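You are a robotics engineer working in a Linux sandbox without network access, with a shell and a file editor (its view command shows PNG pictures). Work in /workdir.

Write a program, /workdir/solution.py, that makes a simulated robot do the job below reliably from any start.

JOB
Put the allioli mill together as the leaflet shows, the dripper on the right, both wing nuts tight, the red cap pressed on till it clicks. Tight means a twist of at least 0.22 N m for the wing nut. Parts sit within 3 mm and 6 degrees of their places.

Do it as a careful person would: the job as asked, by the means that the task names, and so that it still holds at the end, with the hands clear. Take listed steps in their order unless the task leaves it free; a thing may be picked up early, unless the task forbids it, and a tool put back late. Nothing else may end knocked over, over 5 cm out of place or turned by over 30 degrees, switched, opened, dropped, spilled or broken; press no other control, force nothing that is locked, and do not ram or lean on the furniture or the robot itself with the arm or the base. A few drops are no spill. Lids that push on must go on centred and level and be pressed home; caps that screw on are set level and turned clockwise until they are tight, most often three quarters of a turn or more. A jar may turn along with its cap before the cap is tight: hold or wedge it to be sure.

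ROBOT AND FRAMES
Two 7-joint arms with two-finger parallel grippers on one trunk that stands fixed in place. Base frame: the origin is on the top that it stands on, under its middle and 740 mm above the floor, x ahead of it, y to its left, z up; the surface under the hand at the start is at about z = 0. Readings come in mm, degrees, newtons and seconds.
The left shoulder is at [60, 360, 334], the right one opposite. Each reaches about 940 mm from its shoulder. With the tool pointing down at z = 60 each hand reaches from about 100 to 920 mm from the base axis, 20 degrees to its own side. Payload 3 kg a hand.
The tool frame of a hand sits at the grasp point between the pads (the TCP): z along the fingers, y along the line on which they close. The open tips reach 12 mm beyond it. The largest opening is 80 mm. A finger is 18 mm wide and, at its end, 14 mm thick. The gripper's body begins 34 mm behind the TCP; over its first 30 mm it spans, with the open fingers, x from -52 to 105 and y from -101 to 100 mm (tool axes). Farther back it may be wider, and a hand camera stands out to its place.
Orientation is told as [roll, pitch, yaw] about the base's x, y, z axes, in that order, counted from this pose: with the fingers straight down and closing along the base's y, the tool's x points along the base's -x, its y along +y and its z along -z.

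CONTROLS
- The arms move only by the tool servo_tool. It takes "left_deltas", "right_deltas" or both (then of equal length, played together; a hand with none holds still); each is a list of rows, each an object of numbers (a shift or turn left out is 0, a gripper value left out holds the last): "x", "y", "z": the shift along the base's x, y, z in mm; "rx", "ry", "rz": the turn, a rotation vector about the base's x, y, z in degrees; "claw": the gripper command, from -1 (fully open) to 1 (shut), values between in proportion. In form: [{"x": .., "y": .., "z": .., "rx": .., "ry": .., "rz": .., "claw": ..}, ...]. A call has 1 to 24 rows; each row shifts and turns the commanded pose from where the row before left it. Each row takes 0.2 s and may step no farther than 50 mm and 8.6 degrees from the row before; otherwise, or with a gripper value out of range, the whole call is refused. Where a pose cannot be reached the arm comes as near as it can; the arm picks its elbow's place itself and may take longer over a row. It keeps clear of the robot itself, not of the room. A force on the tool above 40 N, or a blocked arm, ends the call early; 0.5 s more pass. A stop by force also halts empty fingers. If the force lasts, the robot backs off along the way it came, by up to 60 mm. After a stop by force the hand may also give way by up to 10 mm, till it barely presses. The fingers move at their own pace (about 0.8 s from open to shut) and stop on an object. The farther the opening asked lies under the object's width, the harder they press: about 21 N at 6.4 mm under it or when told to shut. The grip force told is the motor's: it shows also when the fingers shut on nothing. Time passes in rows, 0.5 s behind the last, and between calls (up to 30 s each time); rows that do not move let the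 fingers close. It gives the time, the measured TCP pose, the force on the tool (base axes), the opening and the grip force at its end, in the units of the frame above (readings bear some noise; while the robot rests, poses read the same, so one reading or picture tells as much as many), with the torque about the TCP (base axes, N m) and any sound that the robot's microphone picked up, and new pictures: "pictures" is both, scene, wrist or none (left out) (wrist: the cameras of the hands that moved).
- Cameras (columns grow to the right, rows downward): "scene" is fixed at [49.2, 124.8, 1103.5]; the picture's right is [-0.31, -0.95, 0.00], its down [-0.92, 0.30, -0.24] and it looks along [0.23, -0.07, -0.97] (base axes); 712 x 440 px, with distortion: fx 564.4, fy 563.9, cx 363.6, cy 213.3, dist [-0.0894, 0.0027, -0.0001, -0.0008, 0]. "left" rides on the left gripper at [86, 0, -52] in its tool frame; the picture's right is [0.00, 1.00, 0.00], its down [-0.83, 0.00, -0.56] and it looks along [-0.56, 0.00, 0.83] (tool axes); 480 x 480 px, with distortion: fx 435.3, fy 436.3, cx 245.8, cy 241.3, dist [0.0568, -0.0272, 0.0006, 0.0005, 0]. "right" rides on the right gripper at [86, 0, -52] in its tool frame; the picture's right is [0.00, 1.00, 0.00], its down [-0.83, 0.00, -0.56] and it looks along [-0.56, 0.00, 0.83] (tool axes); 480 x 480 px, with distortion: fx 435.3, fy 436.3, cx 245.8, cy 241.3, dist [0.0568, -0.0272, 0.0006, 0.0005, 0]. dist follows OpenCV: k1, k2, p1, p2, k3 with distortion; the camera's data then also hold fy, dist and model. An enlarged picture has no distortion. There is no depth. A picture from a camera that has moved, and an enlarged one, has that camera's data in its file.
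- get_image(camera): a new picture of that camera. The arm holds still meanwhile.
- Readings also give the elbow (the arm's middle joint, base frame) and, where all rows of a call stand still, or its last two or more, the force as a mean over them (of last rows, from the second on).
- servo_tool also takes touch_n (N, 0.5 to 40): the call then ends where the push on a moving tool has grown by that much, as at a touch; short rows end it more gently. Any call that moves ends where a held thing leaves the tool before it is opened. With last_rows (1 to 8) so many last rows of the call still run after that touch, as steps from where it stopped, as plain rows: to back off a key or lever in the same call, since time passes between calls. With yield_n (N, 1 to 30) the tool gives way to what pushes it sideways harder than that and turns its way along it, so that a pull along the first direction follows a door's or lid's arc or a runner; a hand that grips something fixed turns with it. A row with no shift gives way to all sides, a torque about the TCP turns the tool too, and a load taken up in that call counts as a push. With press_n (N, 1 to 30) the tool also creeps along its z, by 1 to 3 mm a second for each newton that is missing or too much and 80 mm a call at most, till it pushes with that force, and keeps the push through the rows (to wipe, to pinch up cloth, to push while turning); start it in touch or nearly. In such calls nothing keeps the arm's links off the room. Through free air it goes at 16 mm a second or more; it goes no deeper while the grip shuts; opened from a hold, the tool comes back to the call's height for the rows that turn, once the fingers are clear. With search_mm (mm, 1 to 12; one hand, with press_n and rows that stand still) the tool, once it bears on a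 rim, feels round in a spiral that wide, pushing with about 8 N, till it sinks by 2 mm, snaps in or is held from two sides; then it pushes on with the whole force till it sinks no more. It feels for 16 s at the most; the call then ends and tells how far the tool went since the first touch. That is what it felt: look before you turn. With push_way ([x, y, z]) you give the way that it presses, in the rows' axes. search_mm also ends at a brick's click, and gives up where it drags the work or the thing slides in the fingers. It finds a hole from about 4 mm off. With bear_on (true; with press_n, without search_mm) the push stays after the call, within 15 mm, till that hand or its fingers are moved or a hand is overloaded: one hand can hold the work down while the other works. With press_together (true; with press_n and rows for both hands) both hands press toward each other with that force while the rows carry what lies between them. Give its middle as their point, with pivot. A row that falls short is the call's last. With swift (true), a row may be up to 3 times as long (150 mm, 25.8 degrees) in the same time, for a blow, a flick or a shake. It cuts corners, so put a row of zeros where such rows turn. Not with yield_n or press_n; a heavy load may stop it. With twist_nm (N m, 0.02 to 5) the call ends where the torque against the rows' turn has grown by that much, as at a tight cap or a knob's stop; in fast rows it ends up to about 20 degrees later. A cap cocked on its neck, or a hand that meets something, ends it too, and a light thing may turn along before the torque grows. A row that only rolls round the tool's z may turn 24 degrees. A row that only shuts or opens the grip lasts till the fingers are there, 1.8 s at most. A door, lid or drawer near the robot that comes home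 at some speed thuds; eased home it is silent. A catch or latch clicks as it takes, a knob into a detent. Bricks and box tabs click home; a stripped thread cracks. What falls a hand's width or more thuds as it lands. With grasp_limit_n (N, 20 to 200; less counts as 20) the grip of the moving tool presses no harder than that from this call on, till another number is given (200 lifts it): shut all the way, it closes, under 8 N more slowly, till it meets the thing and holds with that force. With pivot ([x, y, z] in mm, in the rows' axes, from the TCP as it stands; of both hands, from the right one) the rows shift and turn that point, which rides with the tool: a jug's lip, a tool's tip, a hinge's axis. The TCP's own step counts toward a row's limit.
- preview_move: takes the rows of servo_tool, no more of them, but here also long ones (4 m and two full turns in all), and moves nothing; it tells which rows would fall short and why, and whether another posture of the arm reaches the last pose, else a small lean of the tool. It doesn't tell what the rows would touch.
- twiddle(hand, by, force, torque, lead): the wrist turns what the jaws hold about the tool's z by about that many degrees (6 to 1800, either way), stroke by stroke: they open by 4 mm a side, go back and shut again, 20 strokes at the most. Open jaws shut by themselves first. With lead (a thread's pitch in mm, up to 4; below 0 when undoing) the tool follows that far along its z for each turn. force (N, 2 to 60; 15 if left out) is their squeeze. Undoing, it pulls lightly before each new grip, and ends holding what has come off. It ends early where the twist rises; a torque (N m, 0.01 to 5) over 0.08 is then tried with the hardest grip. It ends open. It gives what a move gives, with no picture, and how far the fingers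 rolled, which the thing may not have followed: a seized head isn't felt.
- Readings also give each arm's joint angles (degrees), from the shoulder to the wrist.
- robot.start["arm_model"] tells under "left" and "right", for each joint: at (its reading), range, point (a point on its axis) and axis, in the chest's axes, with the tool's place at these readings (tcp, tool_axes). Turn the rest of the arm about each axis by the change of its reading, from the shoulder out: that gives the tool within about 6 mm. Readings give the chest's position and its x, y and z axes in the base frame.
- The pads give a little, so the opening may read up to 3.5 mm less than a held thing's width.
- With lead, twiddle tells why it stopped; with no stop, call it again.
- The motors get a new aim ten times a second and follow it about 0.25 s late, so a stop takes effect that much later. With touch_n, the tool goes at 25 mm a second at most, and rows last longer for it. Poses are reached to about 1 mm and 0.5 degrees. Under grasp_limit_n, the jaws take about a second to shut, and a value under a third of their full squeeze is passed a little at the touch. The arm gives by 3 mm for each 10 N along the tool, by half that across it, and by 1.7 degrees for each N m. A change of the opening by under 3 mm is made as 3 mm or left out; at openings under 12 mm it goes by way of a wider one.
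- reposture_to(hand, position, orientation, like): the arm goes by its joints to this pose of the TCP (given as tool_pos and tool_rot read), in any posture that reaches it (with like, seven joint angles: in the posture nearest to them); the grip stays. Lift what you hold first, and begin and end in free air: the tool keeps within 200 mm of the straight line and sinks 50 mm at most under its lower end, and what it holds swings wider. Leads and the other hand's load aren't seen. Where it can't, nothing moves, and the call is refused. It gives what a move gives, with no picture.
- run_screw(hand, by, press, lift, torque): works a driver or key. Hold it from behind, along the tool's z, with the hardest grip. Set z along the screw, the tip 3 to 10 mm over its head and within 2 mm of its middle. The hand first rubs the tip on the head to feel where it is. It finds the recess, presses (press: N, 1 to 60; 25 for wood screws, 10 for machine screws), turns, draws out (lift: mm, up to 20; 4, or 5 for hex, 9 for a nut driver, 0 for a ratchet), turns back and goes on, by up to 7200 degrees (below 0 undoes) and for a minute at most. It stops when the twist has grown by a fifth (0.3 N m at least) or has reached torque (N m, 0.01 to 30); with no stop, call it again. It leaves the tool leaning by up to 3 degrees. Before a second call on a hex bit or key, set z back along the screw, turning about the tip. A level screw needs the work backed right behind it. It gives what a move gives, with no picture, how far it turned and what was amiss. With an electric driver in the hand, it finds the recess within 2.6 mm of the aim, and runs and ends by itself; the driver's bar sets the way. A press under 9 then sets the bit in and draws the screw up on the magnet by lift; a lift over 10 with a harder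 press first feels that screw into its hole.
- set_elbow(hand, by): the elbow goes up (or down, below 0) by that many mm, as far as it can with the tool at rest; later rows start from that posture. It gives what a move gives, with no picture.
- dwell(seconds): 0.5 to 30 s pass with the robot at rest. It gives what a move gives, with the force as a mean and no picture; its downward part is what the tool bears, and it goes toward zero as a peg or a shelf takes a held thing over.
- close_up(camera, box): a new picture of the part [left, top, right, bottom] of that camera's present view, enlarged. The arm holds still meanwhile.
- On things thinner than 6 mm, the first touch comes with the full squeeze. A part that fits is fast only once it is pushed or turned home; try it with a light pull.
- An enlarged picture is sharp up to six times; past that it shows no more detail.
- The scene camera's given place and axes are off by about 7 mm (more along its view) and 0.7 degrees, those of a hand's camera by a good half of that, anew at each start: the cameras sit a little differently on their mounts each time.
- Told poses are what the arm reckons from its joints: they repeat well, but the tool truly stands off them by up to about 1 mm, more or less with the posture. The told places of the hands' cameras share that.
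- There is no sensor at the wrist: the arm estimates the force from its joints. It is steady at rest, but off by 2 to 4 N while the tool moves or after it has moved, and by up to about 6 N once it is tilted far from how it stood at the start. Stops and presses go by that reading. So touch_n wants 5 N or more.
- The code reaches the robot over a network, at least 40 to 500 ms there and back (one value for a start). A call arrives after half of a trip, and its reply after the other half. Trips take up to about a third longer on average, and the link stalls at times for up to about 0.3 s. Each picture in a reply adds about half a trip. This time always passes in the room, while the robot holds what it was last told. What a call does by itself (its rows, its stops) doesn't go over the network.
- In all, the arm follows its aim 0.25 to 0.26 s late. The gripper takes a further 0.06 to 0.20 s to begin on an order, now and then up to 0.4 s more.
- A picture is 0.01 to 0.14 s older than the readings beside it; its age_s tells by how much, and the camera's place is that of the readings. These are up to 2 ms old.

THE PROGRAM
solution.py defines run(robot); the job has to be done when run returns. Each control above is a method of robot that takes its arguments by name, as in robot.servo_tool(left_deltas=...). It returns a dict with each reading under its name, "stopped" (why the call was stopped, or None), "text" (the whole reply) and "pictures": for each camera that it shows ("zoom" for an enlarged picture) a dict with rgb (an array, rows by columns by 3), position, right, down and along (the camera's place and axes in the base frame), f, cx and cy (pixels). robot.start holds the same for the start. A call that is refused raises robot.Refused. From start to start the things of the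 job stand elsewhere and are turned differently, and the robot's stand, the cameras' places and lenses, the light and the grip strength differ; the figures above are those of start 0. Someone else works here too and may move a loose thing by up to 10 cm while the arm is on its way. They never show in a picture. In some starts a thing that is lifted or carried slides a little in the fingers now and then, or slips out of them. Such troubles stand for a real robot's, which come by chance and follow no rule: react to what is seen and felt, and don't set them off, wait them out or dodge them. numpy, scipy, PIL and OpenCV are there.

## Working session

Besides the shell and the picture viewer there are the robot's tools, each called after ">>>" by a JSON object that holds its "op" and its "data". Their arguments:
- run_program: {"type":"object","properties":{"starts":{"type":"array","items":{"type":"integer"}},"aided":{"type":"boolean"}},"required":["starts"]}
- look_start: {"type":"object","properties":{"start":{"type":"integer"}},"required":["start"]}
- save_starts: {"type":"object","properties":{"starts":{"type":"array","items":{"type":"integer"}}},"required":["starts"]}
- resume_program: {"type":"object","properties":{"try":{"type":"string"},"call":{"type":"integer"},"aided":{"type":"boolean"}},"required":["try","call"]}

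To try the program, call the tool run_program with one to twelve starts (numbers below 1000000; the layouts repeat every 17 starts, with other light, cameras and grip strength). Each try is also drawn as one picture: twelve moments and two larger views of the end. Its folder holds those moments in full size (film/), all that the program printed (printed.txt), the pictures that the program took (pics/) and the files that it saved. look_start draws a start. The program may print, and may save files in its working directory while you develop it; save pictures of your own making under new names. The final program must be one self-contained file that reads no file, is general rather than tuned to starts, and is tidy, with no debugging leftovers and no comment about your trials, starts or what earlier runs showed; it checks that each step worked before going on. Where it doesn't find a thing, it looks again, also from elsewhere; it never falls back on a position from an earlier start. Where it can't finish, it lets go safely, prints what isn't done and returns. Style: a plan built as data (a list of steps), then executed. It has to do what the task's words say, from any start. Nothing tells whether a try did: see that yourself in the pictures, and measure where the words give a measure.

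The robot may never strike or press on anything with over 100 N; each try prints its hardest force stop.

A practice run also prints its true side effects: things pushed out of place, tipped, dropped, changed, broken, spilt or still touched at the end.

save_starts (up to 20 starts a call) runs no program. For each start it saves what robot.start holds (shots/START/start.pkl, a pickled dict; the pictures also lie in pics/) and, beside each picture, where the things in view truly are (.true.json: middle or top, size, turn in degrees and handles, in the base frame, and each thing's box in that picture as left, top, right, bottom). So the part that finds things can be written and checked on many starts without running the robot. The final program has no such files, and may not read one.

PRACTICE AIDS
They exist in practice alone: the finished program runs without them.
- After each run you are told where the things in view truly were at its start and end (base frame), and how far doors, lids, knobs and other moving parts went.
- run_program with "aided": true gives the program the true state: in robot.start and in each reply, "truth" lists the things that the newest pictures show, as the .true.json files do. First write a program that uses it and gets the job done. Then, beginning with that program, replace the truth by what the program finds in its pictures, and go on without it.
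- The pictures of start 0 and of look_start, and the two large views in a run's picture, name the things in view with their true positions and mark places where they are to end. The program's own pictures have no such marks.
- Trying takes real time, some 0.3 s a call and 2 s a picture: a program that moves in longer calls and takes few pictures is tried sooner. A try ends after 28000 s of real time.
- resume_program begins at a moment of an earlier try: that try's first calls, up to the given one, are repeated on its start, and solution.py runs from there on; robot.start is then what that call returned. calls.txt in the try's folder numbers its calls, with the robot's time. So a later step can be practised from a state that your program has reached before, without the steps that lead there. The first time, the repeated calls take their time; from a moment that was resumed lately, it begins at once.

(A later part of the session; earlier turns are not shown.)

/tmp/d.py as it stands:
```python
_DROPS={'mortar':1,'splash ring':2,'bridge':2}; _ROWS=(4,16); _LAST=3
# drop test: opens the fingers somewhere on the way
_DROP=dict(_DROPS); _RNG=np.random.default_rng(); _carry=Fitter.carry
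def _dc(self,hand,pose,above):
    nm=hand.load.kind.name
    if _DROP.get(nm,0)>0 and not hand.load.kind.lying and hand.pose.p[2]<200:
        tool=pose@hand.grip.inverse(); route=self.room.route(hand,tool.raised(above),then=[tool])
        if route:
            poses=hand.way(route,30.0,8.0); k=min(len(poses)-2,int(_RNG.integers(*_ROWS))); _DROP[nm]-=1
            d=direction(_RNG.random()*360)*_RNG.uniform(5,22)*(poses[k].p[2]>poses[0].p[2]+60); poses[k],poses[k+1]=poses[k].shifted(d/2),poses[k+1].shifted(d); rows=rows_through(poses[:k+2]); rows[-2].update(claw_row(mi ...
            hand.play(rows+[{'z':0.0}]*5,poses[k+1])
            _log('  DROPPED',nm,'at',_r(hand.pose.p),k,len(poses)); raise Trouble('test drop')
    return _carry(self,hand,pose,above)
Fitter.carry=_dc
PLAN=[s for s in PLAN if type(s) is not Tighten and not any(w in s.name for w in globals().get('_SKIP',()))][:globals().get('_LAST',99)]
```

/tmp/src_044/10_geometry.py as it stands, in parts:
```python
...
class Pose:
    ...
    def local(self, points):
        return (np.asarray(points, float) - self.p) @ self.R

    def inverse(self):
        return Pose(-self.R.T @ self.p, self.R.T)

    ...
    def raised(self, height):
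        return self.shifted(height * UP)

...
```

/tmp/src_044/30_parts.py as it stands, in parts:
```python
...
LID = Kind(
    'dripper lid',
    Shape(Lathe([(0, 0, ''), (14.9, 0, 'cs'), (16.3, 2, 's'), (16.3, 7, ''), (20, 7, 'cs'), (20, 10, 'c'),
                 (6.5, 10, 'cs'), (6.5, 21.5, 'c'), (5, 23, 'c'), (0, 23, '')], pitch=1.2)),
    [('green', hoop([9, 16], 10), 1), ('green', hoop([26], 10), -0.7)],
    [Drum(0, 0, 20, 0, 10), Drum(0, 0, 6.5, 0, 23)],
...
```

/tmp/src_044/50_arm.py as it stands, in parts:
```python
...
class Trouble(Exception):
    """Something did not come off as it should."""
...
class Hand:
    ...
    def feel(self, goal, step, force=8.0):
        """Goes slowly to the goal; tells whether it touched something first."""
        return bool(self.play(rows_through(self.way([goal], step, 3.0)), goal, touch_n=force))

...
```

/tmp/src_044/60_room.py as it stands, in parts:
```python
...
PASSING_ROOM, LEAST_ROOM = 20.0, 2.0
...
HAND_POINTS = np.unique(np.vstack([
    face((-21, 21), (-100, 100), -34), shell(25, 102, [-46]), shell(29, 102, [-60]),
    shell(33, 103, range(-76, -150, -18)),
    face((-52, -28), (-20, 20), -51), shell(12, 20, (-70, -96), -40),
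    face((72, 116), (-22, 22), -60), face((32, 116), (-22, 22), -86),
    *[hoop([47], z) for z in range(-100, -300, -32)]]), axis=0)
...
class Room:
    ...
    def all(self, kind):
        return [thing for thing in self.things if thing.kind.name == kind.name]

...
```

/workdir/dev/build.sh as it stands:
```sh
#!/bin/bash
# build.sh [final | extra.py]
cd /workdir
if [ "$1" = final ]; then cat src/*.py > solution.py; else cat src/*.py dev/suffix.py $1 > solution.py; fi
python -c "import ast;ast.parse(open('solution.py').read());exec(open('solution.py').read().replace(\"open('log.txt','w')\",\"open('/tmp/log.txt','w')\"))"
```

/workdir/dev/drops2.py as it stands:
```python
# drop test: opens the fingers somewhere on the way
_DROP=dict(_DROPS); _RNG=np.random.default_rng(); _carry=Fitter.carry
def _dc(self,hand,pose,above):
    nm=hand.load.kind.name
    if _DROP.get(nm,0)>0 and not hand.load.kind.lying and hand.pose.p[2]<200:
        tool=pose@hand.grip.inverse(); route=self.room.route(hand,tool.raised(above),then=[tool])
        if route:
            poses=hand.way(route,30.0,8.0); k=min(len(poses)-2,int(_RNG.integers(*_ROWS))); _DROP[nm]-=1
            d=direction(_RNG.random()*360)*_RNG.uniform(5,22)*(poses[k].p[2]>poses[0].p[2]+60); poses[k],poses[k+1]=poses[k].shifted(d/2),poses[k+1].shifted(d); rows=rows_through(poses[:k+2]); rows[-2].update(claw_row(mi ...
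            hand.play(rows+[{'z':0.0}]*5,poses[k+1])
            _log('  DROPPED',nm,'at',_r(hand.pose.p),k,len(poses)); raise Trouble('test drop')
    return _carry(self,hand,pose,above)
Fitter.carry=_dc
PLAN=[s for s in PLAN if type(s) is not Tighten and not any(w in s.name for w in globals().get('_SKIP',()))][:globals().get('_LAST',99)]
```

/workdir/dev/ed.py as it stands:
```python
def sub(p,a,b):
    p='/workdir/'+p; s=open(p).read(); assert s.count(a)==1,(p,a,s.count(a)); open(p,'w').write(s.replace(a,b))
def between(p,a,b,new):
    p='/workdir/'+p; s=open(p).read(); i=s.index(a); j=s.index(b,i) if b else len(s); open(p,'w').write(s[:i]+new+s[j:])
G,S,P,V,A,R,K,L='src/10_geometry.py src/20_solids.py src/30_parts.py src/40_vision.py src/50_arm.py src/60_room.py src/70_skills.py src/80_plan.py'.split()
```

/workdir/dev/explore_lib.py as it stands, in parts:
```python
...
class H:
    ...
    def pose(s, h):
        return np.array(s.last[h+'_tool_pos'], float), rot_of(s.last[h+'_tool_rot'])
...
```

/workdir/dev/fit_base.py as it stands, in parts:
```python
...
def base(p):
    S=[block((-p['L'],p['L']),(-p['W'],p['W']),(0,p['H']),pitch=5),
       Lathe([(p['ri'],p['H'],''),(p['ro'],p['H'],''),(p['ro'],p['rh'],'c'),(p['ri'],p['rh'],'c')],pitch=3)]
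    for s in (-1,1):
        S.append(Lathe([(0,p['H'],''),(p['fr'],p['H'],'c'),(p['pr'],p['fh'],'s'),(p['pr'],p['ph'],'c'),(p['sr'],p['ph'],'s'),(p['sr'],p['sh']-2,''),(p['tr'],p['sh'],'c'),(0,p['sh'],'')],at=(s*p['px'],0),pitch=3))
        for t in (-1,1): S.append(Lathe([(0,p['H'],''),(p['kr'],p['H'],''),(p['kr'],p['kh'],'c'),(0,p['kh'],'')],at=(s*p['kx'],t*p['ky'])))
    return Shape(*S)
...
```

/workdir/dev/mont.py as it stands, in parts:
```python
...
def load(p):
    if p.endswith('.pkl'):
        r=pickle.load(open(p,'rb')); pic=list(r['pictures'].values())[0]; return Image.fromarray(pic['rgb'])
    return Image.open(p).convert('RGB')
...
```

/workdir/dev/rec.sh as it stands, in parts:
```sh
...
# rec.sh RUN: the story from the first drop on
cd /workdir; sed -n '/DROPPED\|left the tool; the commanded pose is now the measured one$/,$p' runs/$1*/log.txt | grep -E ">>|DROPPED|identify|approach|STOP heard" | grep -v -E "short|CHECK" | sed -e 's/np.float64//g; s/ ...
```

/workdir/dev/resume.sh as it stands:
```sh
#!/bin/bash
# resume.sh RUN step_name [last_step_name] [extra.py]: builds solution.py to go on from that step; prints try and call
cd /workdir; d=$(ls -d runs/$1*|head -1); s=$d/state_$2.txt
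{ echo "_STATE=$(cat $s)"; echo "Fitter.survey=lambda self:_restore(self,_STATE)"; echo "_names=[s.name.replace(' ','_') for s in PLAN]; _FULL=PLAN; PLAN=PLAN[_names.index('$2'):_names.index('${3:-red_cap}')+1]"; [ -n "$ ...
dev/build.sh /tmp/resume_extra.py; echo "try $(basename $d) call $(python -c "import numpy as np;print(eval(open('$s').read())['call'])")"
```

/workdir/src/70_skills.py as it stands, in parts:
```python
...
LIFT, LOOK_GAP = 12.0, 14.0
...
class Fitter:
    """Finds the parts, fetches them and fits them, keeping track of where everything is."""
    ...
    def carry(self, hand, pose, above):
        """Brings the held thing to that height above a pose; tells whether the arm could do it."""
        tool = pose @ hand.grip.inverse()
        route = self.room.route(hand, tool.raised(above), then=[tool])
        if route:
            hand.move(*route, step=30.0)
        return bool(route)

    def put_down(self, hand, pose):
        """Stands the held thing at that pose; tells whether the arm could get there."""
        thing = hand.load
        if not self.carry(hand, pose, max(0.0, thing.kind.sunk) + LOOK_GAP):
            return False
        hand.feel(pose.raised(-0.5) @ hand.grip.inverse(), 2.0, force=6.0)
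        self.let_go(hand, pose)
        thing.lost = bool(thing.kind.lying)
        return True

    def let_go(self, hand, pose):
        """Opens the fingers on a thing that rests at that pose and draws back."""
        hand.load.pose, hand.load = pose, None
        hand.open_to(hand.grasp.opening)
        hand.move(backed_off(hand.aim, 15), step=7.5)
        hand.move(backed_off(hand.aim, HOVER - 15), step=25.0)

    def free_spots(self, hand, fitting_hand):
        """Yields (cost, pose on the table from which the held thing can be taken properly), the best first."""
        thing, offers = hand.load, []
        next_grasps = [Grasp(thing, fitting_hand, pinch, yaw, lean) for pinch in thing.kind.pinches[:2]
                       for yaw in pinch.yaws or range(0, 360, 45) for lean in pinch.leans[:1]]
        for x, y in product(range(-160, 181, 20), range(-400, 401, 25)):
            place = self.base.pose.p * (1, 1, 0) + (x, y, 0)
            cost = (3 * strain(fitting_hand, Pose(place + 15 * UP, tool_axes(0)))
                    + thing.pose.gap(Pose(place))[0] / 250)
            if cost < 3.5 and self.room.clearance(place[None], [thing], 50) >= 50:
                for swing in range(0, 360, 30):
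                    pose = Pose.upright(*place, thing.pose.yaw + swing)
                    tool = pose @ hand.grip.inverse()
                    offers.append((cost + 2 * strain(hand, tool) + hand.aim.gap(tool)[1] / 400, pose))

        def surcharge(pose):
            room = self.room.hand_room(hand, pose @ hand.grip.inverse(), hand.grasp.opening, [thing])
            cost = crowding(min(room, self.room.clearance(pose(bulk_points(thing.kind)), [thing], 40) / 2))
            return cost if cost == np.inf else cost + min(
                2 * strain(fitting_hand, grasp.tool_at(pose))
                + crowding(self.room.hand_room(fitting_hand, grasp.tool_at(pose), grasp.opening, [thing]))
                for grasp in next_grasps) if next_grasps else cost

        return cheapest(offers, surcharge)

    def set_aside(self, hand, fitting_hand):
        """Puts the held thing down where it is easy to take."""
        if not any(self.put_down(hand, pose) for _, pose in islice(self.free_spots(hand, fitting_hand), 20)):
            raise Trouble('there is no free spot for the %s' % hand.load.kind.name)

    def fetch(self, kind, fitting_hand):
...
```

>>> {"op": "resume_program", "data": {"try": "044_start240", "call": 457}}

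```text
start 240: the program ran to its end; ended at 1044 s after 75 calls; force stops 0; side effects: none; picture: runs/048_start240/film.png
truly, at the start (base frame, mm): small yellow mortar middle [203.0, 206.0, 31.0], turned -86.0 degrees; splash ring middle [277.0, 366.0, 13.0], turned -86.0 degrees; mill bridge middle [423.0, 317.0, 21.0], turned -93.0 degrees; amber oil dripper middle [417.0, -235.0, 47.0], turned -87.0 degrees; dripper lid middle [306.0, -265.0, 12.0], turned -96.0 degrees; beater middle [422.0, -320.0, 97.0], turned -87.0 degrees; green crank middle [242.0, -388.0, 20.0], turned -106.0 degrees; wing nut middle [252.0, -227.0, 11.0], turned -80.0 degrees; wing nut middle [202.0, -157.0, 11.0], turned -77.0 degrees; red hub cap middle [188.0, -327.0, 9.0], turned -84.0 degrees; allioli mill leaflet middle [590.0, 20.0, 133.0], turned -88.0 degrees; beater holder middle [419.0, -280.0, 49.0], turned -87.0 degrees
truly, at the end (base frame, mm): small yellow mortar middle [300.0, 0.0, 49.0], turned -86.0 degrees; splash ring middle [300.0, 0.0, 86.0], turned -146.0 degrees; mill bridge middle [300.0, 0.0, 113.0], turned -90.0 degrees; amber oil dripper middle [300.0, -35.0, 129.0], turned -57.0 degrees; dripper lid middle [301.0, -35.0, 164.0], turned -21.0 degrees; beater middle [301.0, 0.0, 119.0], turned -91.0 degrees; green crank middle [301.0, 26.0, 198.0], turned -91.0 degrees; wing nut middle [300.0, 85.0, 131.0], turned 160.0 degrees; wing nut middle [300.0, -85.0, 131.0], turned -49.0 degrees; red hub cap middle [188.0, -327.0, 9.0], turned -84.0 degrees
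The mill is put together.
```

>>> {"op": "resume_program", "data": {"try": "044_start240", "call": 528}}

```text
start 240: the program ran to its end; ended at 1434 s after 167 calls; force stops 0; side effects: none; picture: runs/049_start240/film.png
truly, at the start (base frame, mm): small yellow mortar middle [203.0, 206.0, 31.0], turned -86.0 degrees; splash ring middle [277.0, 366.0, 13.0], turned -86.0 degrees; mill bridge middle [423.0, 317.0, 21.0], turned -93.0 degrees; amber oil dripper middle [417.0, -235.0, 47.0], turned -87.0 degrees; dripper lid middle [306.0, -265.0, 12.0], turned -96.0 degrees; beater middle [422.0, -320.0, 97.0], turned -87.0 degrees; green crank middle [242.0, -388.0, 20.0], turned -106.0 degrees; wing nut middle [252.0, -227.0, 11.0], turned -80.0 degrees; wing nut middle [202.0, -157.0, 11.0], turned -77.0 degrees; red hub cap middle [188.0, -327.0, 9.0], turned -84.0 degrees; allioli mill leaflet middle [590.0, 20.0, 133.0], turned -88.0 degrees; beater holder middle [419.0, -280.0, 49.0], turned -87.0 degrees
truly, at the end (base frame, mm): small yellow mortar middle [300.0, 0.0, 49.0], turned -86.0 degrees; splash ring middle [300.0, 0.0, 86.0], turned -146.0 degrees; mill bridge middle [300.0, 0.0, 113.0], turned -90.0 degrees; amber oil dripper middle [300.0, -35.0, 129.0], turned -57.0 degrees; dripper lid middle [301.0, -35.0, 164.0], turned -21.0 degrees; beater middle [301.0, 0.0, 119.0], turned -91.0 degrees; green crank middle [301.0, 26.0, 198.0], turned -91.0 degrees; wing nut middle [300.0, 85.0, 131.0], turned 160.0 degrees; wing nut middle [300.0, -85.0, 131.0], turned -49.0 degrees; red hub cap middle [188.0, -327.0, 9.0], turned -84.0 degrees
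crank: the right hand was stopped: stopped in row 1 (right hand): the held thing left the tool; the commanded pose is now the meas
crank: the right hand was stopped: stopped in row 10 (right hand): the held thing left the tool; the commanded pose is now the mea
The mill is put together.
```

```bash
cd /workdir && for r in 048 049; do grep -E ">>|identify|approach|heard" runs/${r}_start240/log.txt | sed -e 's/np.float64//g; s/, /,/g; s/  */ /g' | cut -c1-170 | head -30; done
```

```text
[393 0] >> crank
[395 831] identify i002 crank ((153,0),[480.8,-398.8,0.3],-22,0,0.95) 18s true []
[396 831] identify i003 crank ((153,0),[481.3,-398.5,-0.0],-21,1,0.89) 11s true []
[399 867] approach ('crank','right',(153,0),'pinch',0,180,19,[0.0,0.0],'yaw',-201,'lean',-20,'open',35,'room 5.2 strain 0.00') 4.3s
[416 892] identify i009 crank ((90,-90),[500.0,-426.3,-0.0],-120,2,0.93) 18s true []
[417 892] identify i010 crank ((90,-90),[500.3,-425.8,-0.3],-119,3,0.62) 9s true []
[421 923] identify i012 crank ((90,-90),[500.3,-426.7,-0.1],-120,2,0.83) 13s true []
[422 923] identify i013 crank ((90,-90),[500.0,-426.5,-0.4],-119,3,0.71) 10s true []
[425 952] approach ('crank','right',(90,-90),'pinch',0,180,19,[0.0,0.0],'yaw',61,'lean',-20,'open',35,'room 25.0 strain 0.00') 3.4s
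[444 982] identify i019 crank (None,[527.9,-413.6,0.0],-7,0,0.84) 17s true []
[445 982] identify i020 crank (None,[528.1,-412.8,0.0],-7,0,0.84) 9s true []
[449 1016] approach ('crank','right',None,'pinch',0,180,22,[0.0,0.0],'yaw',-187,'lean',0,'open',38,'room 20.2 strain 0.48') 3.8s
[462 1036] >> short 0.4
[466 1040] >> CHECK [0.4 0.5 0.3] 6.2 -0.7
[468 1044] >> The mill is put together.
[393 0] >> crank
[395 1020] identify i002 crank ((153,0),[499.4,-403.6,0.2],-10,0,0.89) 19s true []
[396 1020] identify i003 crank ((153,0),[500.0,-403.4,0.1],-10,1,0.85) 11s true []
[399 1055] approach ('crank','right',(153,0),'pinch',1,0,19,[0.0,0.0],'yaw',-10,'lean',42,'open',35,'room 5.9 strain 0.00') 4.2s
[416 1079] identify i009 crank ((90,-90),[523.2,-389.1,-0.2],-88,2,0.77) 17s true []
[417 1079] identify i010 crank ((90,-90),[523.5,-388.5,-0.7],-87,3,0.75) 8s true []
[420 1111] approach ('crank','right',(90,-90),'pinch',0,180,19,[0.0,0.0],'yaw',-267,'lean',-20,'open',35,'room 25.0 strain 0.00') 3.8s
[441 1145] identify i016 crank (None,[526.4,-409.1,0.0],1,0,0.77) 15s true []
[442 1145] identify i017 crank (None,[526.6,-408.9,0.0],1,0,0.75) 8s true []
[446 1177] approach ('crank','right',None,'pinch',0,180,22,[0.0,0.0],'yaw',-179,'lean',0,'open',38,'room 20.2 strain 0.73') 3.7s
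[457 1188] >> crank: the right hand was stopped: stopped in row 1 (right hand): the held thing left the tool; the commanded pose is now the measured one
[465 1200] identify i021 crank (None,[526.2,-408.7,0.0],1,0,0.84) 14s true []
[466 1200] identify i022 crank (None,[526.6,-408.4,0.0],1,0,0.77) 8s true []
[470 1231] approach ('crank','right',None,'pinch',0,180,22,[0.0,0.0],'yaw',-179,'lean',0,'open',38,'room 20.2 strain 0.73') 4.5s
[479 1242] servo r 24 [519.2,-398.2,245.5] [0.0,0.3,178.7] F [0.5,0.0,0.2] Mz -0.01 op 0.0 [-2,-8,-3,142,-1,46,-183] STOP heard: thud | stopped in row 10 (right hand): th
[479 1242] >> crank: the right hand was stopped: stopped in row 10 (right hand): the held thing left the tool; the commanded pose is now the measured one
[485 1252] identify i026 crank ((90,-90),[515.0,-345.8,-0.1],-123,4,0.85) 14s true []
[486 1252] identify i027 crank ((90,-90),[514.5,-346.7,-0.1],-122,3,0.74) 8s true []
[489 1281] approach ('crank','right',(90,-90),'pinch',3,270,40,[-8.0,0.0],'yaw',-212,'lean',0,'open',(50.0),'room 20.3 strain 0.00') 3.5s
[509 1312] identify i033 crank ((90,-90),[478.4,-399.5,-0.0],-4,2,0.76) 14s true []
[510 1312] identify i034 crank ((90,-90),[478.5,-399.2,-0.9],-4,1,0.74) 8s true []
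[513 1340] approach ('crank','right',(90,-90),'pinch',1,0,19,[0.0,0.0],'yaw',-4,'lean',42,'open',35,'room 19.9 strain 0.00') 3.0s
[532 1368] identify i040 crank (None,[526.7,-414.7,0.0],-1,0,0.84) 17s true []
[533 1368] identify i041 crank (None,[527.1,-414.5,0.0],-1,0,0.78) 8s true []
[537 1402] approach ('crank','right',None,'pinch',0,180,22,[0.0,0.0],'yaw',-181,'lean',0,'open',38,'room 20.2 strain 0.70') 4.4s
[554 1426] >> short 0.6
[558 1429] >> CHECK [-0.1 0.9 0.3] 6.3 -0.9
[560 1434] >> The mill is put together.
```

```bash
cd /workdir && echo "_DROPS={'wing nut':1,'dripper lid':3,'crank':2,'red cap':3}; _ROWS=(5,12); _SKIP=('left',)" > /tmp/d.py; cat dev/drops2.py >> /tmp/d.py; dev/build.sh /tmp/d.py
```

```text
(no output)
```

>>> {"op": "run_program", "data": {"starts": [204,205,206,207,208,209], "aided": true}}

```text
start 204: the program ran to its end; ended at 906 s after 556 calls; force stops 0; side effects: none; picture: runs/050_start204/film.png
truly, at the start (base frame, mm): small yellow mortar middle [292.0, 303.0, 31.0], turned -114.0 degrees; splash ring middle [233.0, 464.0, 13.0], turned -101.0 degrees; mill bridge middle [431.0, 369.0, 21.0], turned -94.0 degrees; amber oil dripper middle [392.0, -64.0, 47.0], turned -89.0 degrees; dripper lid middle [287.0, -132.0, 12.0], turned -102.0 degrees; beater middle [393.0, -149.0, 97.0], turned -89.0 degrees; green crank middle [190.0, -218.0, 20.0], turned -143.0 degrees; wing nut middle [262.0, -73.0, 11.0], turned -87.0 degrees; wing nut middle [201.0, -9.0, 11.0], turned -55.0 degrees; red hub cap middle [277.0, -184.0, 9.0], turned -87.0 degrees; beater holder middle [393.0, -109.0, 49.0], turned -89.0 degrees; allioli mill leaflet middle [588.0, 101.0, 133.0], turned -92.0 degrees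; bridge rest middle [431.0, 369.0, 7.0], turned -94.0 degrees
truly, at the end (base frame, mm): small yellow mortar middle [300.0, 100.0, 49.0], turned -145.0 degrees; splash ring middle [301.0, 99.0, 86.0], turned 166.0 degrees; mill bridge middle [300.0, 101.0, 113.0], turned -90.0 degrees; amber oil dripper middle [301.0, 66.0, 129.0], turned -90.0 degrees; dripper lid middle [301.0, 66.0, 165.0], turned -76.0 degrees; beater middle [300.0, 101.0, 119.0], turned -90.0 degrees; green crank middle [300.0, 125.0, 200.0], turned -90.0 degrees; wing nut middle [300.0, 15.0, 137.0], turned -150.0 degrees; wing nut middle [201.0, -9.0, 11.0], turned -55.0 degrees; red hub cap middle [300.0, 101.0, 200.0], turned 126.0 degrees
right wing nut: test drop
dripper lid: test drop
dripper lid: test drop
dripper lid: test drop
crank: test drop
crank: test drop
red cap: test drop
red cap: test drop
red cap: test drop
The mill is put together.

start 205: the program ran to its end; ended at 850 s after 528 calls; force stops 1, the hardest at 40 N; side effects: none; picture: runs/050_start205/film.png
truly, at the start (base frame, mm): small yellow mortar middle [189.0, 196.0, 31.0], turned -85.0 degrees; splash ring middle [424.0, 368.0, 13.0], turned -77.0 degrees; mill bridge middle [375.0, 192.0, 21.0], turned -56.0 degrees; amber oil dripper middle [452.0, -174.0, 47.0], turned -118.0 degrees; dripper lid middle [320.0, -280.0, 12.0], turned -88.0 degrees; beater middle [413.0, -249.0, 97.0], turned -118.0 degrees; green crank middle [335.0, -400.0, 20.0], turned -98.0 degrees; wing nut middle [237.0, -196.0, 11.0], turned -94.0 degrees; wing nut middle [185.0, -104.0, 11.0], turned -44.0 degrees; red hub cap middle [225.0, -324.0, 9.0], turned -76.0 degrees; allioli mill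 leaflet middle [625.0, 46.0, 133.0], turned -90.0 degrees; beater holder middle [431.0, -214.0, 49.0], turned -118.0 degrees; bridge rest middle [375.0, 192.0, 7.0], turned -56.0 degrees
truly, at the end (base frame, mm): small yellow mortar middle [299.0, 0.0, 49.0], turned -86.0 degrees; splash ring middle [300.0, 0.0, 86.0], turned -121.0 degrees; mill bridge middle [301.0, 1.0, 113.0], turned -90.0 degrees; amber oil dripper middle [302.0, -35.0, 129.0], turned -104.0 degrees; dripper lid middle [302.0, -34.0, 165.0], turned 7.0 degrees; beater middle [301.0, 1.0, 119.0], turned -86.0 degrees; green crank middle [300.0, 25.0, 200.0], turned -86.0 degrees; wing nut middle [300.0, -85.0, 137.0], turned -21.0 degrees; wing nut middle [185.0, -104.0, 11.0], turned -44.0 degrees; red hub cap middle [301.0, 1.0, 200.0], turned -41.0 degrees
right wing nut: test drop
dripper lid: test drop
dripper lid: test drop
dripper lid: test drop
dripper lid: the dripper lid is not between the fingers
crank: test drop
crank: test drop
red cap: test drop
red cap: test drop
red cap: test drop
The mill is put together.

start 206: the program ran to its end; ended at 597 s after 330 calls; force stops 0; side effects: none; picture: runs/050_start206/film.png
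truly, at the start (base frame, mm): small yellow mortar middle [203.0, 205.0, 31.0], turned -86.0 degrees; splash ring middle [277.0, 366.0, 13.0], turned -86.0 degrees; mill bridge middle [423.0, 317.0, 21.0], turned -93.0 degrees; amber oil dripper middle [417.0, -235.0, 47.0], turned -87.0 degrees; dripper lid middle [306.0, -265.0, 12.0], turned -96.0 degrees; beater middle [422.0, -320.0, 97.0], turned -87.0 degrees; green crank middle [242.0, -388.0, 20.0], turned -106.0 degrees; wing nut middle [252.0, -227.0, 11.0], turned -80.0 degrees; wing nut middle [202.0, -157.0, 11.0], turned -77.0 degrees; red hub cap middle [188.0, -327.0, 9.0], turned -84.0 degrees; allioli mill leaflet middle [590.0, 20.0, 133.0], turned -88.0 degrees; beater holder middle [419.0, -280.0, 49.0], turned -87.0 degrees; bridge rest middle [423.0, 317.0, 7.0], turned -93.0 degrees
truly, at the end (base frame, mm): small yellow mortar middle [299.0, 0.0, 49.0], turned -86.0 degrees; splash ring middle [300.0, -1.0, 86.0], turned -145.0 degrees; mill bridge middle [300.0, -1.0, 113.0], turned -90.0 degrees; amber oil dripper middle [301.0, -37.0, 129.0], turned -57.0 degrees; dripper lid middle [427.0, -69.0, 12.0], turned -29.0 degrees; beater middle [301.0, -1.0, 119.0], turned -90.0 degrees; green crank middle [242.0, -388.0, 20.0], turned -106.0 degrees; wing nut middle [300.0, -85.0, 137.0], turned -90.0 degrees; wing nut middle [202.0, -157.0, 11.0], turned -77.0 degrees; red hub cap middle [188.0, -327.0, 9.0], turned -84.0 degrees
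right wing nut: test drop
right wing nut: the wing nut is not where it was
dripper lid: test drop
dripper lid: test drop
dripper lid: test drop
dripper lid: there is no free spot for the dripper lid
dripper lid: there is no free spot for the dripper lid
dripper lid: there is no free spot for the dripper lid
dripper lid: there is no free spot for the dripper lid
dripper lid: there is no free spot for the dripper lid
dripper lid: there is no free spot for the dripper lid
dripper lid: there is no free spot for the dripper lid
gave up at the step "dripper lid"
Not done: dripper lid, crank, red cap

start 207: the program ran to its end; ended at 976 s after 547 calls; force stops 0; side effects: none; picture: runs/050_start207/film.png
truly, at the start (base frame, mm): small yellow mortar middle [227.0, 226.0, 31.0], turned -80.0 degrees; splash ring middle [223.0, 378.0, 13.0], turned -79.0 degrees; mill bridge middle [438.0, 266.0, 21.0], turned -87.0 degrees; amber oil dripper middle [474.0, -254.0, 47.0], turned -101.0 degrees; dripper lid middle [308.0, -289.0, 12.0], turned -97.0 degrees; beater middle [459.0, -338.0, 97.0], turned -101.0 degrees; green crank middle [359.0, -401.0, 20.0], turned -93.0 degrees; wing nut middle [210.0, -148.0, 11.0], turned -139.0 degrees; wing nut middle [451.0, -100.0, 11.0], turned -48.0 degrees; red hub cap middle [292.0, -187.0, 9.0], turned -71.0 degrees; allioli mill leaflet middle [602.0, 84.0, 133.0], turned -89.0 degrees; beater holder middle [466.0, -298.0, 49.0], turned -101.0 degrees; bridge rest middle [438.0, 266.0, 7.0], turned -87.0 degrees
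truly, at the end (base frame, mm): small yellow mortar middle [300.0, 0.0, 49.0], turned -95.0 degrees; splash ring middle [301.0, 0.0, 86.0], turned -167.0 degrees; mill bridge middle [300.0, 0.0, 113.0], turned -90.0 degrees; amber oil dripper middle [300.0, -35.0, 129.0], turned -71.0 degrees; dripper lid middle [300.0, -35.0, 165.0], turned -110.0 degrees; beater middle [300.0, 0.0, 119.0], turned -90.0 degrees; green crank middle [300.0, 24.0, 200.0], turned -90.0 degrees; wing nut middle [210.0, -148.0, 11.0], turned -139.0 degrees; wing nut middle [300.0, -85.0, 137.0], turned -90.0 degrees; red hub cap middle [300.0, 0.0, 200.0], turned 33.0 degrees
right wing nut: test drop
dripper lid: test drop
dripper lid: test drop
dripper lid: test drop
crank: test drop
crank: test drop
red cap: test drop
red cap: test drop
red cap: test drop
The mill is put together.

start 208: the program ran to its end; ended at 1274 s after 627 calls; force stops 0; side effects: none; picture: runs/050_start208/film.png
truly, at the start (base frame, mm): small yellow mortar middle [269.0, 182.0, 31.0], turned -86.0 degrees; splash ring middle [331.0, 390.0, 13.0], turned -57.0 degrees; mill bridge middle [468.0, 299.0, 21.0], turned -87.0 degrees; amber oil dripper middle [430.0, -215.0, 47.0], turned -88.0 degrees; dripper lid middle [326.0, -267.0, 12.0], turned -105.0 degrees; beater middle [433.0, -300.0, 97.0], turned -88.0 degrees; green crank middle [328.0, -372.0, 20.0], turned -143.0 degrees; wing nut middle [146.0, -89.0, 11.0], turned -108.0 degrees; wing nut middle [242.0, -211.0, 11.0], turned -37.0 degrees; red hub cap middle [176.0, -325.0, 9.0], turned -98.0 degrees; beater holder middle [431.0, -260.0, 49.0], turned -88.0 degrees; allioli mill leaflet middle [610.0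, -56.0, 133.0], turned -92.0 degrees; bridge rest middle [468.0, 299.0, 7.0], turned -87.0 degrees
truly, at the end (base frame, mm): small yellow mortar middle [300.0, 0.0, 49.0], turned -85.0 degrees; splash ring middle [301.0, 1.0, 86.0], turned -118.0 degrees; mill bridge middle [300.0, 0.0, 113.0], turned -90.0 degrees; amber oil dripper middle [301.0, -35.0, 129.0], turned -58.0 degrees; dripper lid middle [301.0, -35.0, 165.0], turned -135.0 degrees; beater middle [300.0, 0.0, 119.0], turned -90.0 degrees; green crank middle [300.0, 24.0, 200.0], turned -90.0 degrees; wing nut middle [183.0, -55.0, 8.0], turned -74.0 degrees; wing nut middle [300.0, -85.0, 137.0], turned -21.0 degrees; red hub cap middle [300.0, 0.0, 200.0], turned 116.0 degrees
right wing nut: test drop
right wing nut: the right hand was stopped: stopped in row 5 (right hand): the held thing left the tool; the commanded pose is now
right wing nut: the right hand was stopped: stopped in row 11 (right hand): the held thing left the tool; the commanded pose is no
right wing nut: the right hand was stopped: stopped in row 3 (right hand): the held thing left the tool; the commanded pose is now
dripper lid: test drop
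dripper lid: test drop
dripper lid: test drop
crank: test drop
crank: test drop
red cap: test drop
red cap: test drop
red cap: test drop
The mill is put together.

start 209: the program ran to its end; ended at 664 s after 461 calls; force stops 0; side effects: none; picture: runs/050_start209/film.png
truly, at the start (base frame, mm): small yellow mortar middle [222.0, 189.0, 31.0], turned -60.0 degrees; splash ring middle [251.0, 387.0, 13.0], turned -127.0 degrees; mill bridge middle [457.0, 294.0, 21.0], turned -98.0 degrees; amber oil dripper middle [454.0, -99.0, 47.0], turned -85.0 degrees; dripper lid middle [301.0, -288.0, 12.0], turned -81.0 degrees; beater middle [462.0, -183.0, 97.0], turned -85.0 degrees; green crank middle [370.0, -369.0, 20.0], turned -107.0 degrees; wing nut middle [363.0, -208.0, 11.0], turned -50.0 degrees; red hub cap middle [292.0, -233.0, 9.0], turned -64.0 degrees; allioli mill leaflet middle [619.0, 2.0, 133.0], turned -91.0 degrees; beater holder middle [458.0, -144.0, 49.0], turned -85.0 degrees; bridge rest middle [457.0, 294.0, 7.0], turned -98.0 degrees
truly, at the end (base frame, mm): small yellow mortar middle [300.0, 0.0, 49.0], turned -46.0 degrees; splash ring middle [300.0, 0.0, 86.0], turned 174.0 degrees; mill bridge middle [300.0, 0.0, 113.0], turned -90.0 degrees; amber oil dripper middle [300.0, -35.0, 129.0], turned -85.0 degrees; dripper lid middle [300.0, -35.0, 165.0], turned -20.0 degrees; beater middle [300.0, 0.0, 119.0], turned -90.0 degrees; green crank middle [300.0, 25.0, 200.0], turned -91.0 degrees; wing nut middle [191.0, -103.0, 11.0], turned -137.0 degrees; wing nut middle [300.0, -85.0, 137.0], turned 180.0 degrees; red hub cap middle [300.0, 0.0, 200.0], turned -41.0 degrees
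right wing nut: test drop
dripper lid: the dripper lid is not between the fingers
dripper lid: test drop
dripper lid: test drop
dripper lid: test drop
crank: test drop
crank: test drop
red cap: test drop
red cap: test drop
red cap: test drop
The mill is put together.
```

```bash
cd /workdir; grep -E ">>|identify|approach|heard|DROPPED" runs/050_start206/log.txt | sed -n '/dripper lid/,$p' | sed -e 's/np.float64//g; s/, /,/g; s/  */ /g' | cut -c1-220 | head -22; echo; grep -n -B14 -A6 "passed its limit" runs/050_start205/log.txt | sed -e 's/np.float64//g; s/, /,/g; s/  */ /g' | cut -c1-220; sed -n '/crank to the left/,$p' runs/050_start205/log.txt | sed -e 's/np.float64//g; s/, /,/g; s/  */ /g' | cut -c1-200
```

```text
[234 413] >> dripper lid
[241 424] approach ('dripper lid','right',None,'pinch',0,0,13,[0.0,0.0],'yaw',0,'lean',30,'open',(29.0),'room 11.0 strain 0.00') 1.8s
[252 438] DROPPED dripper lid at [402.3,-168.8,100.1] 8 13
[252 438] >> dripper lid: test drop
[257 444] identify i134 dripper lid (None,[379.8,-187.3,0.0],0,0,0.9) 5s true [([379.0,-188.0,12.0],0.0,-95.0,0)]
[258 444] identify i135 dripper lid (None,[380.1,-186.9,0.0],0,0,0.9) 2s true [([379.0,-188.0,12.0],0.0,-95.0,0)]
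[261 458] approach ('dripper lid','right',None,'pinch',0,135,13,[0.0,0.0],'yaw',-225,'lean',0,'open',(29.0),'room 8.4 strain 0.00') 2.8s
[271 470] servo r 11 [379.7,-196.2,172.9] [0.1,-0.3,134.9] F [-1.7,-0.3,-0.6] Mz -0.09 op 25.7 [30,-15,-4,163,-1,32,-107] heard: thud
[271 470] DROPPED dripper lid at [379.7,-196.2,172.9] 5 18
[271 470] >> dripper lid: test drop
[276 478] identify i141 dripper lid (None,[379.0,-146.6,0.0],0,0,0.93) 7s true [([378.0,-147.0,12.0],0.0,-95.0,0)]
[277 478] identify i142 dripper lid (None,[379.4,-146.4,0.0],0,0,0.88) 7s true [([378.0,-147.0,12.0],0.0,-95.0,0)]
[280 493] approach ('dripper lid','right',None,'pinch',0,105,13,[0.0,0.0],'yaw',-255,'lean',0,'open',(29.0),'room 19.7 strain 0.00') 3.2s
[290 506] servo r 16 [355.1,-86.4,255.5] [-0.4,0.1,99.0] F [-2.2,-1.1,1.2] Mz -0.08 op 25.4 [19,-21,25,151,11,48,-65] heard: thud
[290 506] DROPPED dripper lid at [355.1,-86.4,255.5] 10 17
[290 506] >> dripper lid: test drop
[295 513] identify i148 dripper lid ((140,0),[352.8,-51.3,16.2],-80,1,0.94) 10s true [([353.0,-54.0,30.0],4.0,129.0,139)]
[296 513] identify i149 dripper lid ((140,0),[353.2,-51.0,16.4],-81,1,0.91) 3s true [([353.0,-54.0,30.0],4.0,129.0,139)]
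[300 532] approach ('dripper lid','right',(140,0),'pinch',5,240,39,[-1.0,2.0],'yaw',-201,'lean',-35,'open',(48.790935373075726),'room 4.0 strain 0.00') 9.2s
[307 541] >> dripper lid: there is no free spot for the dripper lid
[309 547] >> dripper lid: there is no free spot for the dripper lid
[311 552] >> dripper lid: there is no free spot for the dripper lid

176-[145 232] servo l 1 [339.6,510.7,450.0] [0.0,34.0,0.0] F [1.6,-0.8,-1.4] Mz 0.09 op 31.0 
177-[146 237] servo l 21 [238.6,-193.8,73.6] [0.0,0.1,-86.6] F [0.3,0.0,-0.2] Mz 0.1 op 31.0 [59,30,12,120,-12,32,-6] 
178-[146 237] approach ('wing nut','left',None,'pinch',0,195,17,[0.0,0.0],'yaw',-86,'lean',0,'open',(31.0),'room 18.7 strain 0.42') 7.0s
179-[147 237] fit f056 NUT p [238.2,-196.0,0.0] yaw 79.1 tilt 0.0 d [-1.8,0.4,0.0] [0.0,0.0,0.3] sup 0.82 n 200
180-[147 237] fit f057 NUT p [238.3,-196.0,0.0] yaw 141.0 tilt 0.0 d [-0.6,1.8,0.0] [0.0,0.0,2.2] sup 0.43 n 197
181-[147 237] fit f058 NUT p [238.3,-196.0,0.0] yaw 22.7 tilt 0.0 d [-1.2,-1.4,0.0] [0.0,0.0,4.0] sup 0.44 n 202
182-[148 239] servo l 4 {'touch_n': 8.0} [238.0,-195.3,53.1] [0.0,0.1,-86.0] F [0.1,-0.3,-1.5] Mz 0.08 op 31.0 
183-[149 241] servo l 8 {'touch_n': 8.0} [238.3,-195.6,13.6] [0.1,0.1,-86.0] F [1.0,-1.7,-3.1] Mz 0.2 op 31.0 
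184-[150 241] fit f059 NUT p [237.9,-195.6,0.0] yaw 79.0 tilt 0.0 d [0.3,0.4,0.0] [0.0,0.0,-0.1] sup 0.80 n 171
185-[151 242] servo l 1 [238.3,-195.5,13.4] [0.0,0.1,-86.0] F [1.1,-1.7,-3.2] Mz 0.2 op 15.4 
186-[152 243] servo l 2 [238.2,-195.6,25.6] [0.0,0.0,-86.0] F [1.6,-1.3,-1.2] Mz 0.17 op 15.4 
187-[154 250] servo l 24 [419.2,-75.6,109.8] [0.1,0.2,154.4] F [0.5,-0.8,-3.3] Mz 0.2 op 15.2 [25,25,25,124,-18,34,-143] 
188-[155 251] servo l 3 [418.7,-75.6,27.1] [0.1,0.2,154.4] F [-0.2,-1.5,-1.8] Mz -0.05 op 15.2 
189-[156 253] servo l 8 {'touch_n': 6.0} [419.5,-75.1,13.4] [0.1,0.2,154.4] F [-0.4,-1.3,1.3] Mz -0.04 op 15.2 
190:[157 254] servo l 1 [419.4,-75.1,13.0] [0.1,0.2,153.9] F [0.4,0.6,-0.9] Mz 0.04 op 31.2 STOP stops so far: 1,the hardest at 40 N | stopped in row 1 (left hand): the force on the tool passed its limit at 40 N (the rea
191-[158 255] servo l 2 [419.3,-75.6,28.1] [0.1,0.2,153.9] F [2.4,-0.4,-2.4] Mz 0.13 op 31.2 stops so far: 1,the hardest at 40 N
192-[159 256] servo l 2 [419.0,-75.6,73.0] [0.1,0.3,153.9] F [0.4,-1.2,-0.9] Mz -0.02 op 31.2 stops so far: 1,the hardest at 40 N
193-[161 262] servo l 24 [354.6,402.7,381.2] [0.1,27.5,-38.1] F [0.9,-1.1,-1.3] Mz 0.39 op 31.2 [-6,-33,7,142,-13,93,-37] stops so far: 1,the hardest at 40 N
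194-[162 264] servo l 6 [340.6,510.8,451.1] [0.0,34.0,-0.1] F [-0.5,-2.3,-0.8] Mz 0.28 op 31.2 stops so far: 1,the hardest at 40 N
195-[164 266] servo r 8 [379.3,-299.0,409.5] [-0.2,34.1,-0.1] F [-0.6,-2.0,0.8] Mz -0.22 op 80.0 stops so far: 1,the hardest at 40 N
196-[165 267] servo r 1 [379.3,-299.2,409.6] [-0.1,34.1,-0.1] F [-0.6,-2.1,0.7] Mz -0.21 op 80.0 stops so far: 1,the hardest at 40 N
```

```bash
cd /workdir && python - <<'E'
exec(open('dev/ed.py').read())
sub(K,"""        thing = hand.load
        if not self.carry(hand, pose, max(0.0, thing.kind.sunk) + LOOK_GAP):
            return False
        hand.feel(pose.raised(-0.5) @ hand.grip.inverse(), 2.0, force=6.0)
        self.let_go(hand, pose)
        thing.lost = bool(thing.kind.lying)
        return True
""","""        if not self.carry(hand, pose, max(0.0, hand.load.kind.sunk) + LOOK_GAP):
            return False
        hand.feel(pose.raised(0.5) @ hand.grip.inverse(), 2.0, force=6.0)
        self.let_go(hand, pose)
        return True
""")
sub(K,"""        for x, y in product(range(-160, 181, 20), range(-400, 401, 25)):
            place = self.base.pose.p * (1, 1, 0) + (x, y, 0)
""","""        height = max(0.0, LEAST_ROOM + 1 - hand.grip.local(HAND_POINTS)[:, 2].min())  # for a hand that leans very low
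        for x, y in product(range(-160, 181, 20), range(-400, 401, 25)):
            place = self.base.pose.p * (1, 1, 0) + (x, y, height)
""")
sub(K,"""        if not any(self.put_down(hand, pose) for _, pose in islice(self.free_spots(hand, fitting_hand), 20)):
            raise Trouble('there is no free spot for the %s' % hand.load.kind.name)
""","""        thing = hand.load
        if not any(self.put_down(hand, pose) for _, pose in islice(self.free_spots(hand, fitting_hand), 20)):
            raise Trouble('there is no free spot for the %s' % thing.kind.name)
        thing.lost = bool(thing.kind.lying or thing.pose.p[2])
""")
E
cat > /tmp/x.py <<'E'
_r0=Fitter.survey
def _sv(self):
    _r0(self); self.room.all(LID)[0].lost=True
    for h in self.hands.values(): h.aim=h.pose
Fitter.survey=_sv
E
dev/resume.sh 050_start206 dripper_lid dripper_lid /tmp/x.py
```

```text
try 050_start206 call 234
```

>>> {"op": "resume_program", "data": {"try": "050_start206", "call": 295}}

```text
start 206: the program ran to its end; ended at 682 s after 84 calls; force stops 0; side effects: none; picture: runs/051_start206/film.png
truly, at the start (base frame, mm): small yellow mortar middle [203.0, 205.0, 31.0], turned -86.0 degrees; splash ring middle [277.0, 366.0, 13.0], turned -86.0 degrees; mill bridge middle [423.0, 317.0, 21.0], turned -93.0 degrees; amber oil dripper middle [417.0, -235.0, 47.0], turned -87.0 degrees; dripper lid middle [306.0, -265.0, 12.0], turned -96.0 degrees; beater middle [422.0, -320.0, 97.0], turned -87.0 degrees; green crank middle [242.0, -388.0, 20.0], turned -106.0 degrees; wing nut middle [252.0, -227.0, 11.0], turned -80.0 degrees; wing nut middle [202.0, -157.0, 11.0], turned -77.0 degrees; red hub cap middle [188.0, -327.0, 9.0], turned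 -84.0 degrees; allioli mill leaflet middle [590.0, 20.0, 133.0], turned -88.0 degrees; beater holder middle [419.0, -280.0, 49.0], turned -87.0 degrees; bridge rest middle [423.0, 317.0, 7.0], turned -93.0 degrees
truly, at the end (base frame, mm): small yellow mortar middle [299.0, 0.0, 49.0], turned -87.0 degrees; splash ring middle [299.0, 0.0, 86.0], turned -145.0 degrees; mill bridge middle [300.0, -1.0, 113.0], turned -90.0 degrees; amber oil dripper middle [301.0, -37.0, 129.0], turned -57.0 degrees; dripper lid middle [483.0, -402.0, 12.0], turned 134.0 degrees; beater middle [301.0, -1.0, 119.0], turned -90.0 degrees; green crank middle [242.0, -388.0, 20.0], turned -106.0 degrees; wing nut middle [300.0, -85.0, 137.0], turned -90.0 degrees; wing nut middle [202.0, -157.0, 11.0], turned -77.0 degrees; red hub cap middle [188.0, -327.0, 9.0], turned -84.0 degrees
dripper lid: there is no free spot for the dripper lid
dripper lid: there is no free spot for the dripper lid
dripper lid: there is no free spot for the dripper lid
dripper lid: there is no free spot for the dripper lid
dripper lid: there is no free spot for the dripper lid
dripper lid: there is no free spot for the dripper lid
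dripper lid: there is no free spot for the dripper lid
dripper lid: there is no free spot for the dripper lid
dripper lid: there is no free spot for the dripper lid
dripper lid: there is no free spot for the dripper lid
gave up at the step "dripper lid"
Not done: dripper lid
```

```bash
cd /workdir && grep -E ">>|identify|approach|heard" runs/051_start206/log.txt | sed -e 's/np.float64//g; s/, /,/g; s/  */ /g' | cut -c1-170 | head -30
```

```text
[234 0] >> dripper lid
[236 514] identify i004 dripper lid ((140,0),[352.5,-51.2,16.2],-80,1,0.95) 4s true []
[237 514] identify i005 dripper lid ((140,0),[351.6,-51.3,16.5],-73,7,0.96) 2s true []
[241 533] approach ('dripper lid','right',(140,0),'pinch',5,240,39,[-1.0,2.0],'yaw',-193,'lean',-35,'open',80.0,'room 4.0 strain 0.00') 9.3s
[257 560] identify i013 dripper lid ((140,0),[408.1,-154.5,-0.2],-147,2,0.82) 4s true []
[258 560] identify i014 dripper lid ((140,0),[408.3,-153.3,-1.1],-144,3,0.87) 2s true []
[261 573] approach ('dripper lid','right',(140,0),'pinch',2,270,37,[-2.0,0.0],'yaw',-234,'lean',0,'open',(47.06965382162451),'room 16.1 strain 0.00') 3.0s
[280 602] identify i022 dripper lid ((140,0),[483.8,-398.5,-0.2],-113,2,0.84) 5s true []
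[281 602] identify i023 dripper lid ((140,0),[484.7,-399.0,-0.9],-116,2,0.93) 2s true []
[284 615] approach ('dripper lid','right',(140,0),'pinch',0,180,40,[0.0,0.0],'yaw',64,'lean',-20,'open',56,'room 11.0 strain 0.00') 2.6s
[291 623] >> dripper lid: there is no free spot for the dripper lid
[293 628] >> dripper lid: there is no free spot for the dripper lid
[295 632] >> dripper lid: there is no free spot for the dripper lid
[297 636] >> dripper lid: there is no free spot for the dripper lid
[299 641] >> dripper lid: there is no free spot for the dripper lid
[301 645] >> dripper lid: there is no free spot for the dripper lid
[303 650] >> dripper lid: there is no free spot for the dripper lid
[305 654] >> dripper lid: there is no free spot for the dripper lid
[307 658] >> dripper lid: there is no free spot for the dripper lid
[309 662] >> dripper lid: there is no free spot for the dripper lid
[309 662] >> gave up at the step "dripper lid"
[318 682] >> Not done: dripper lid
```

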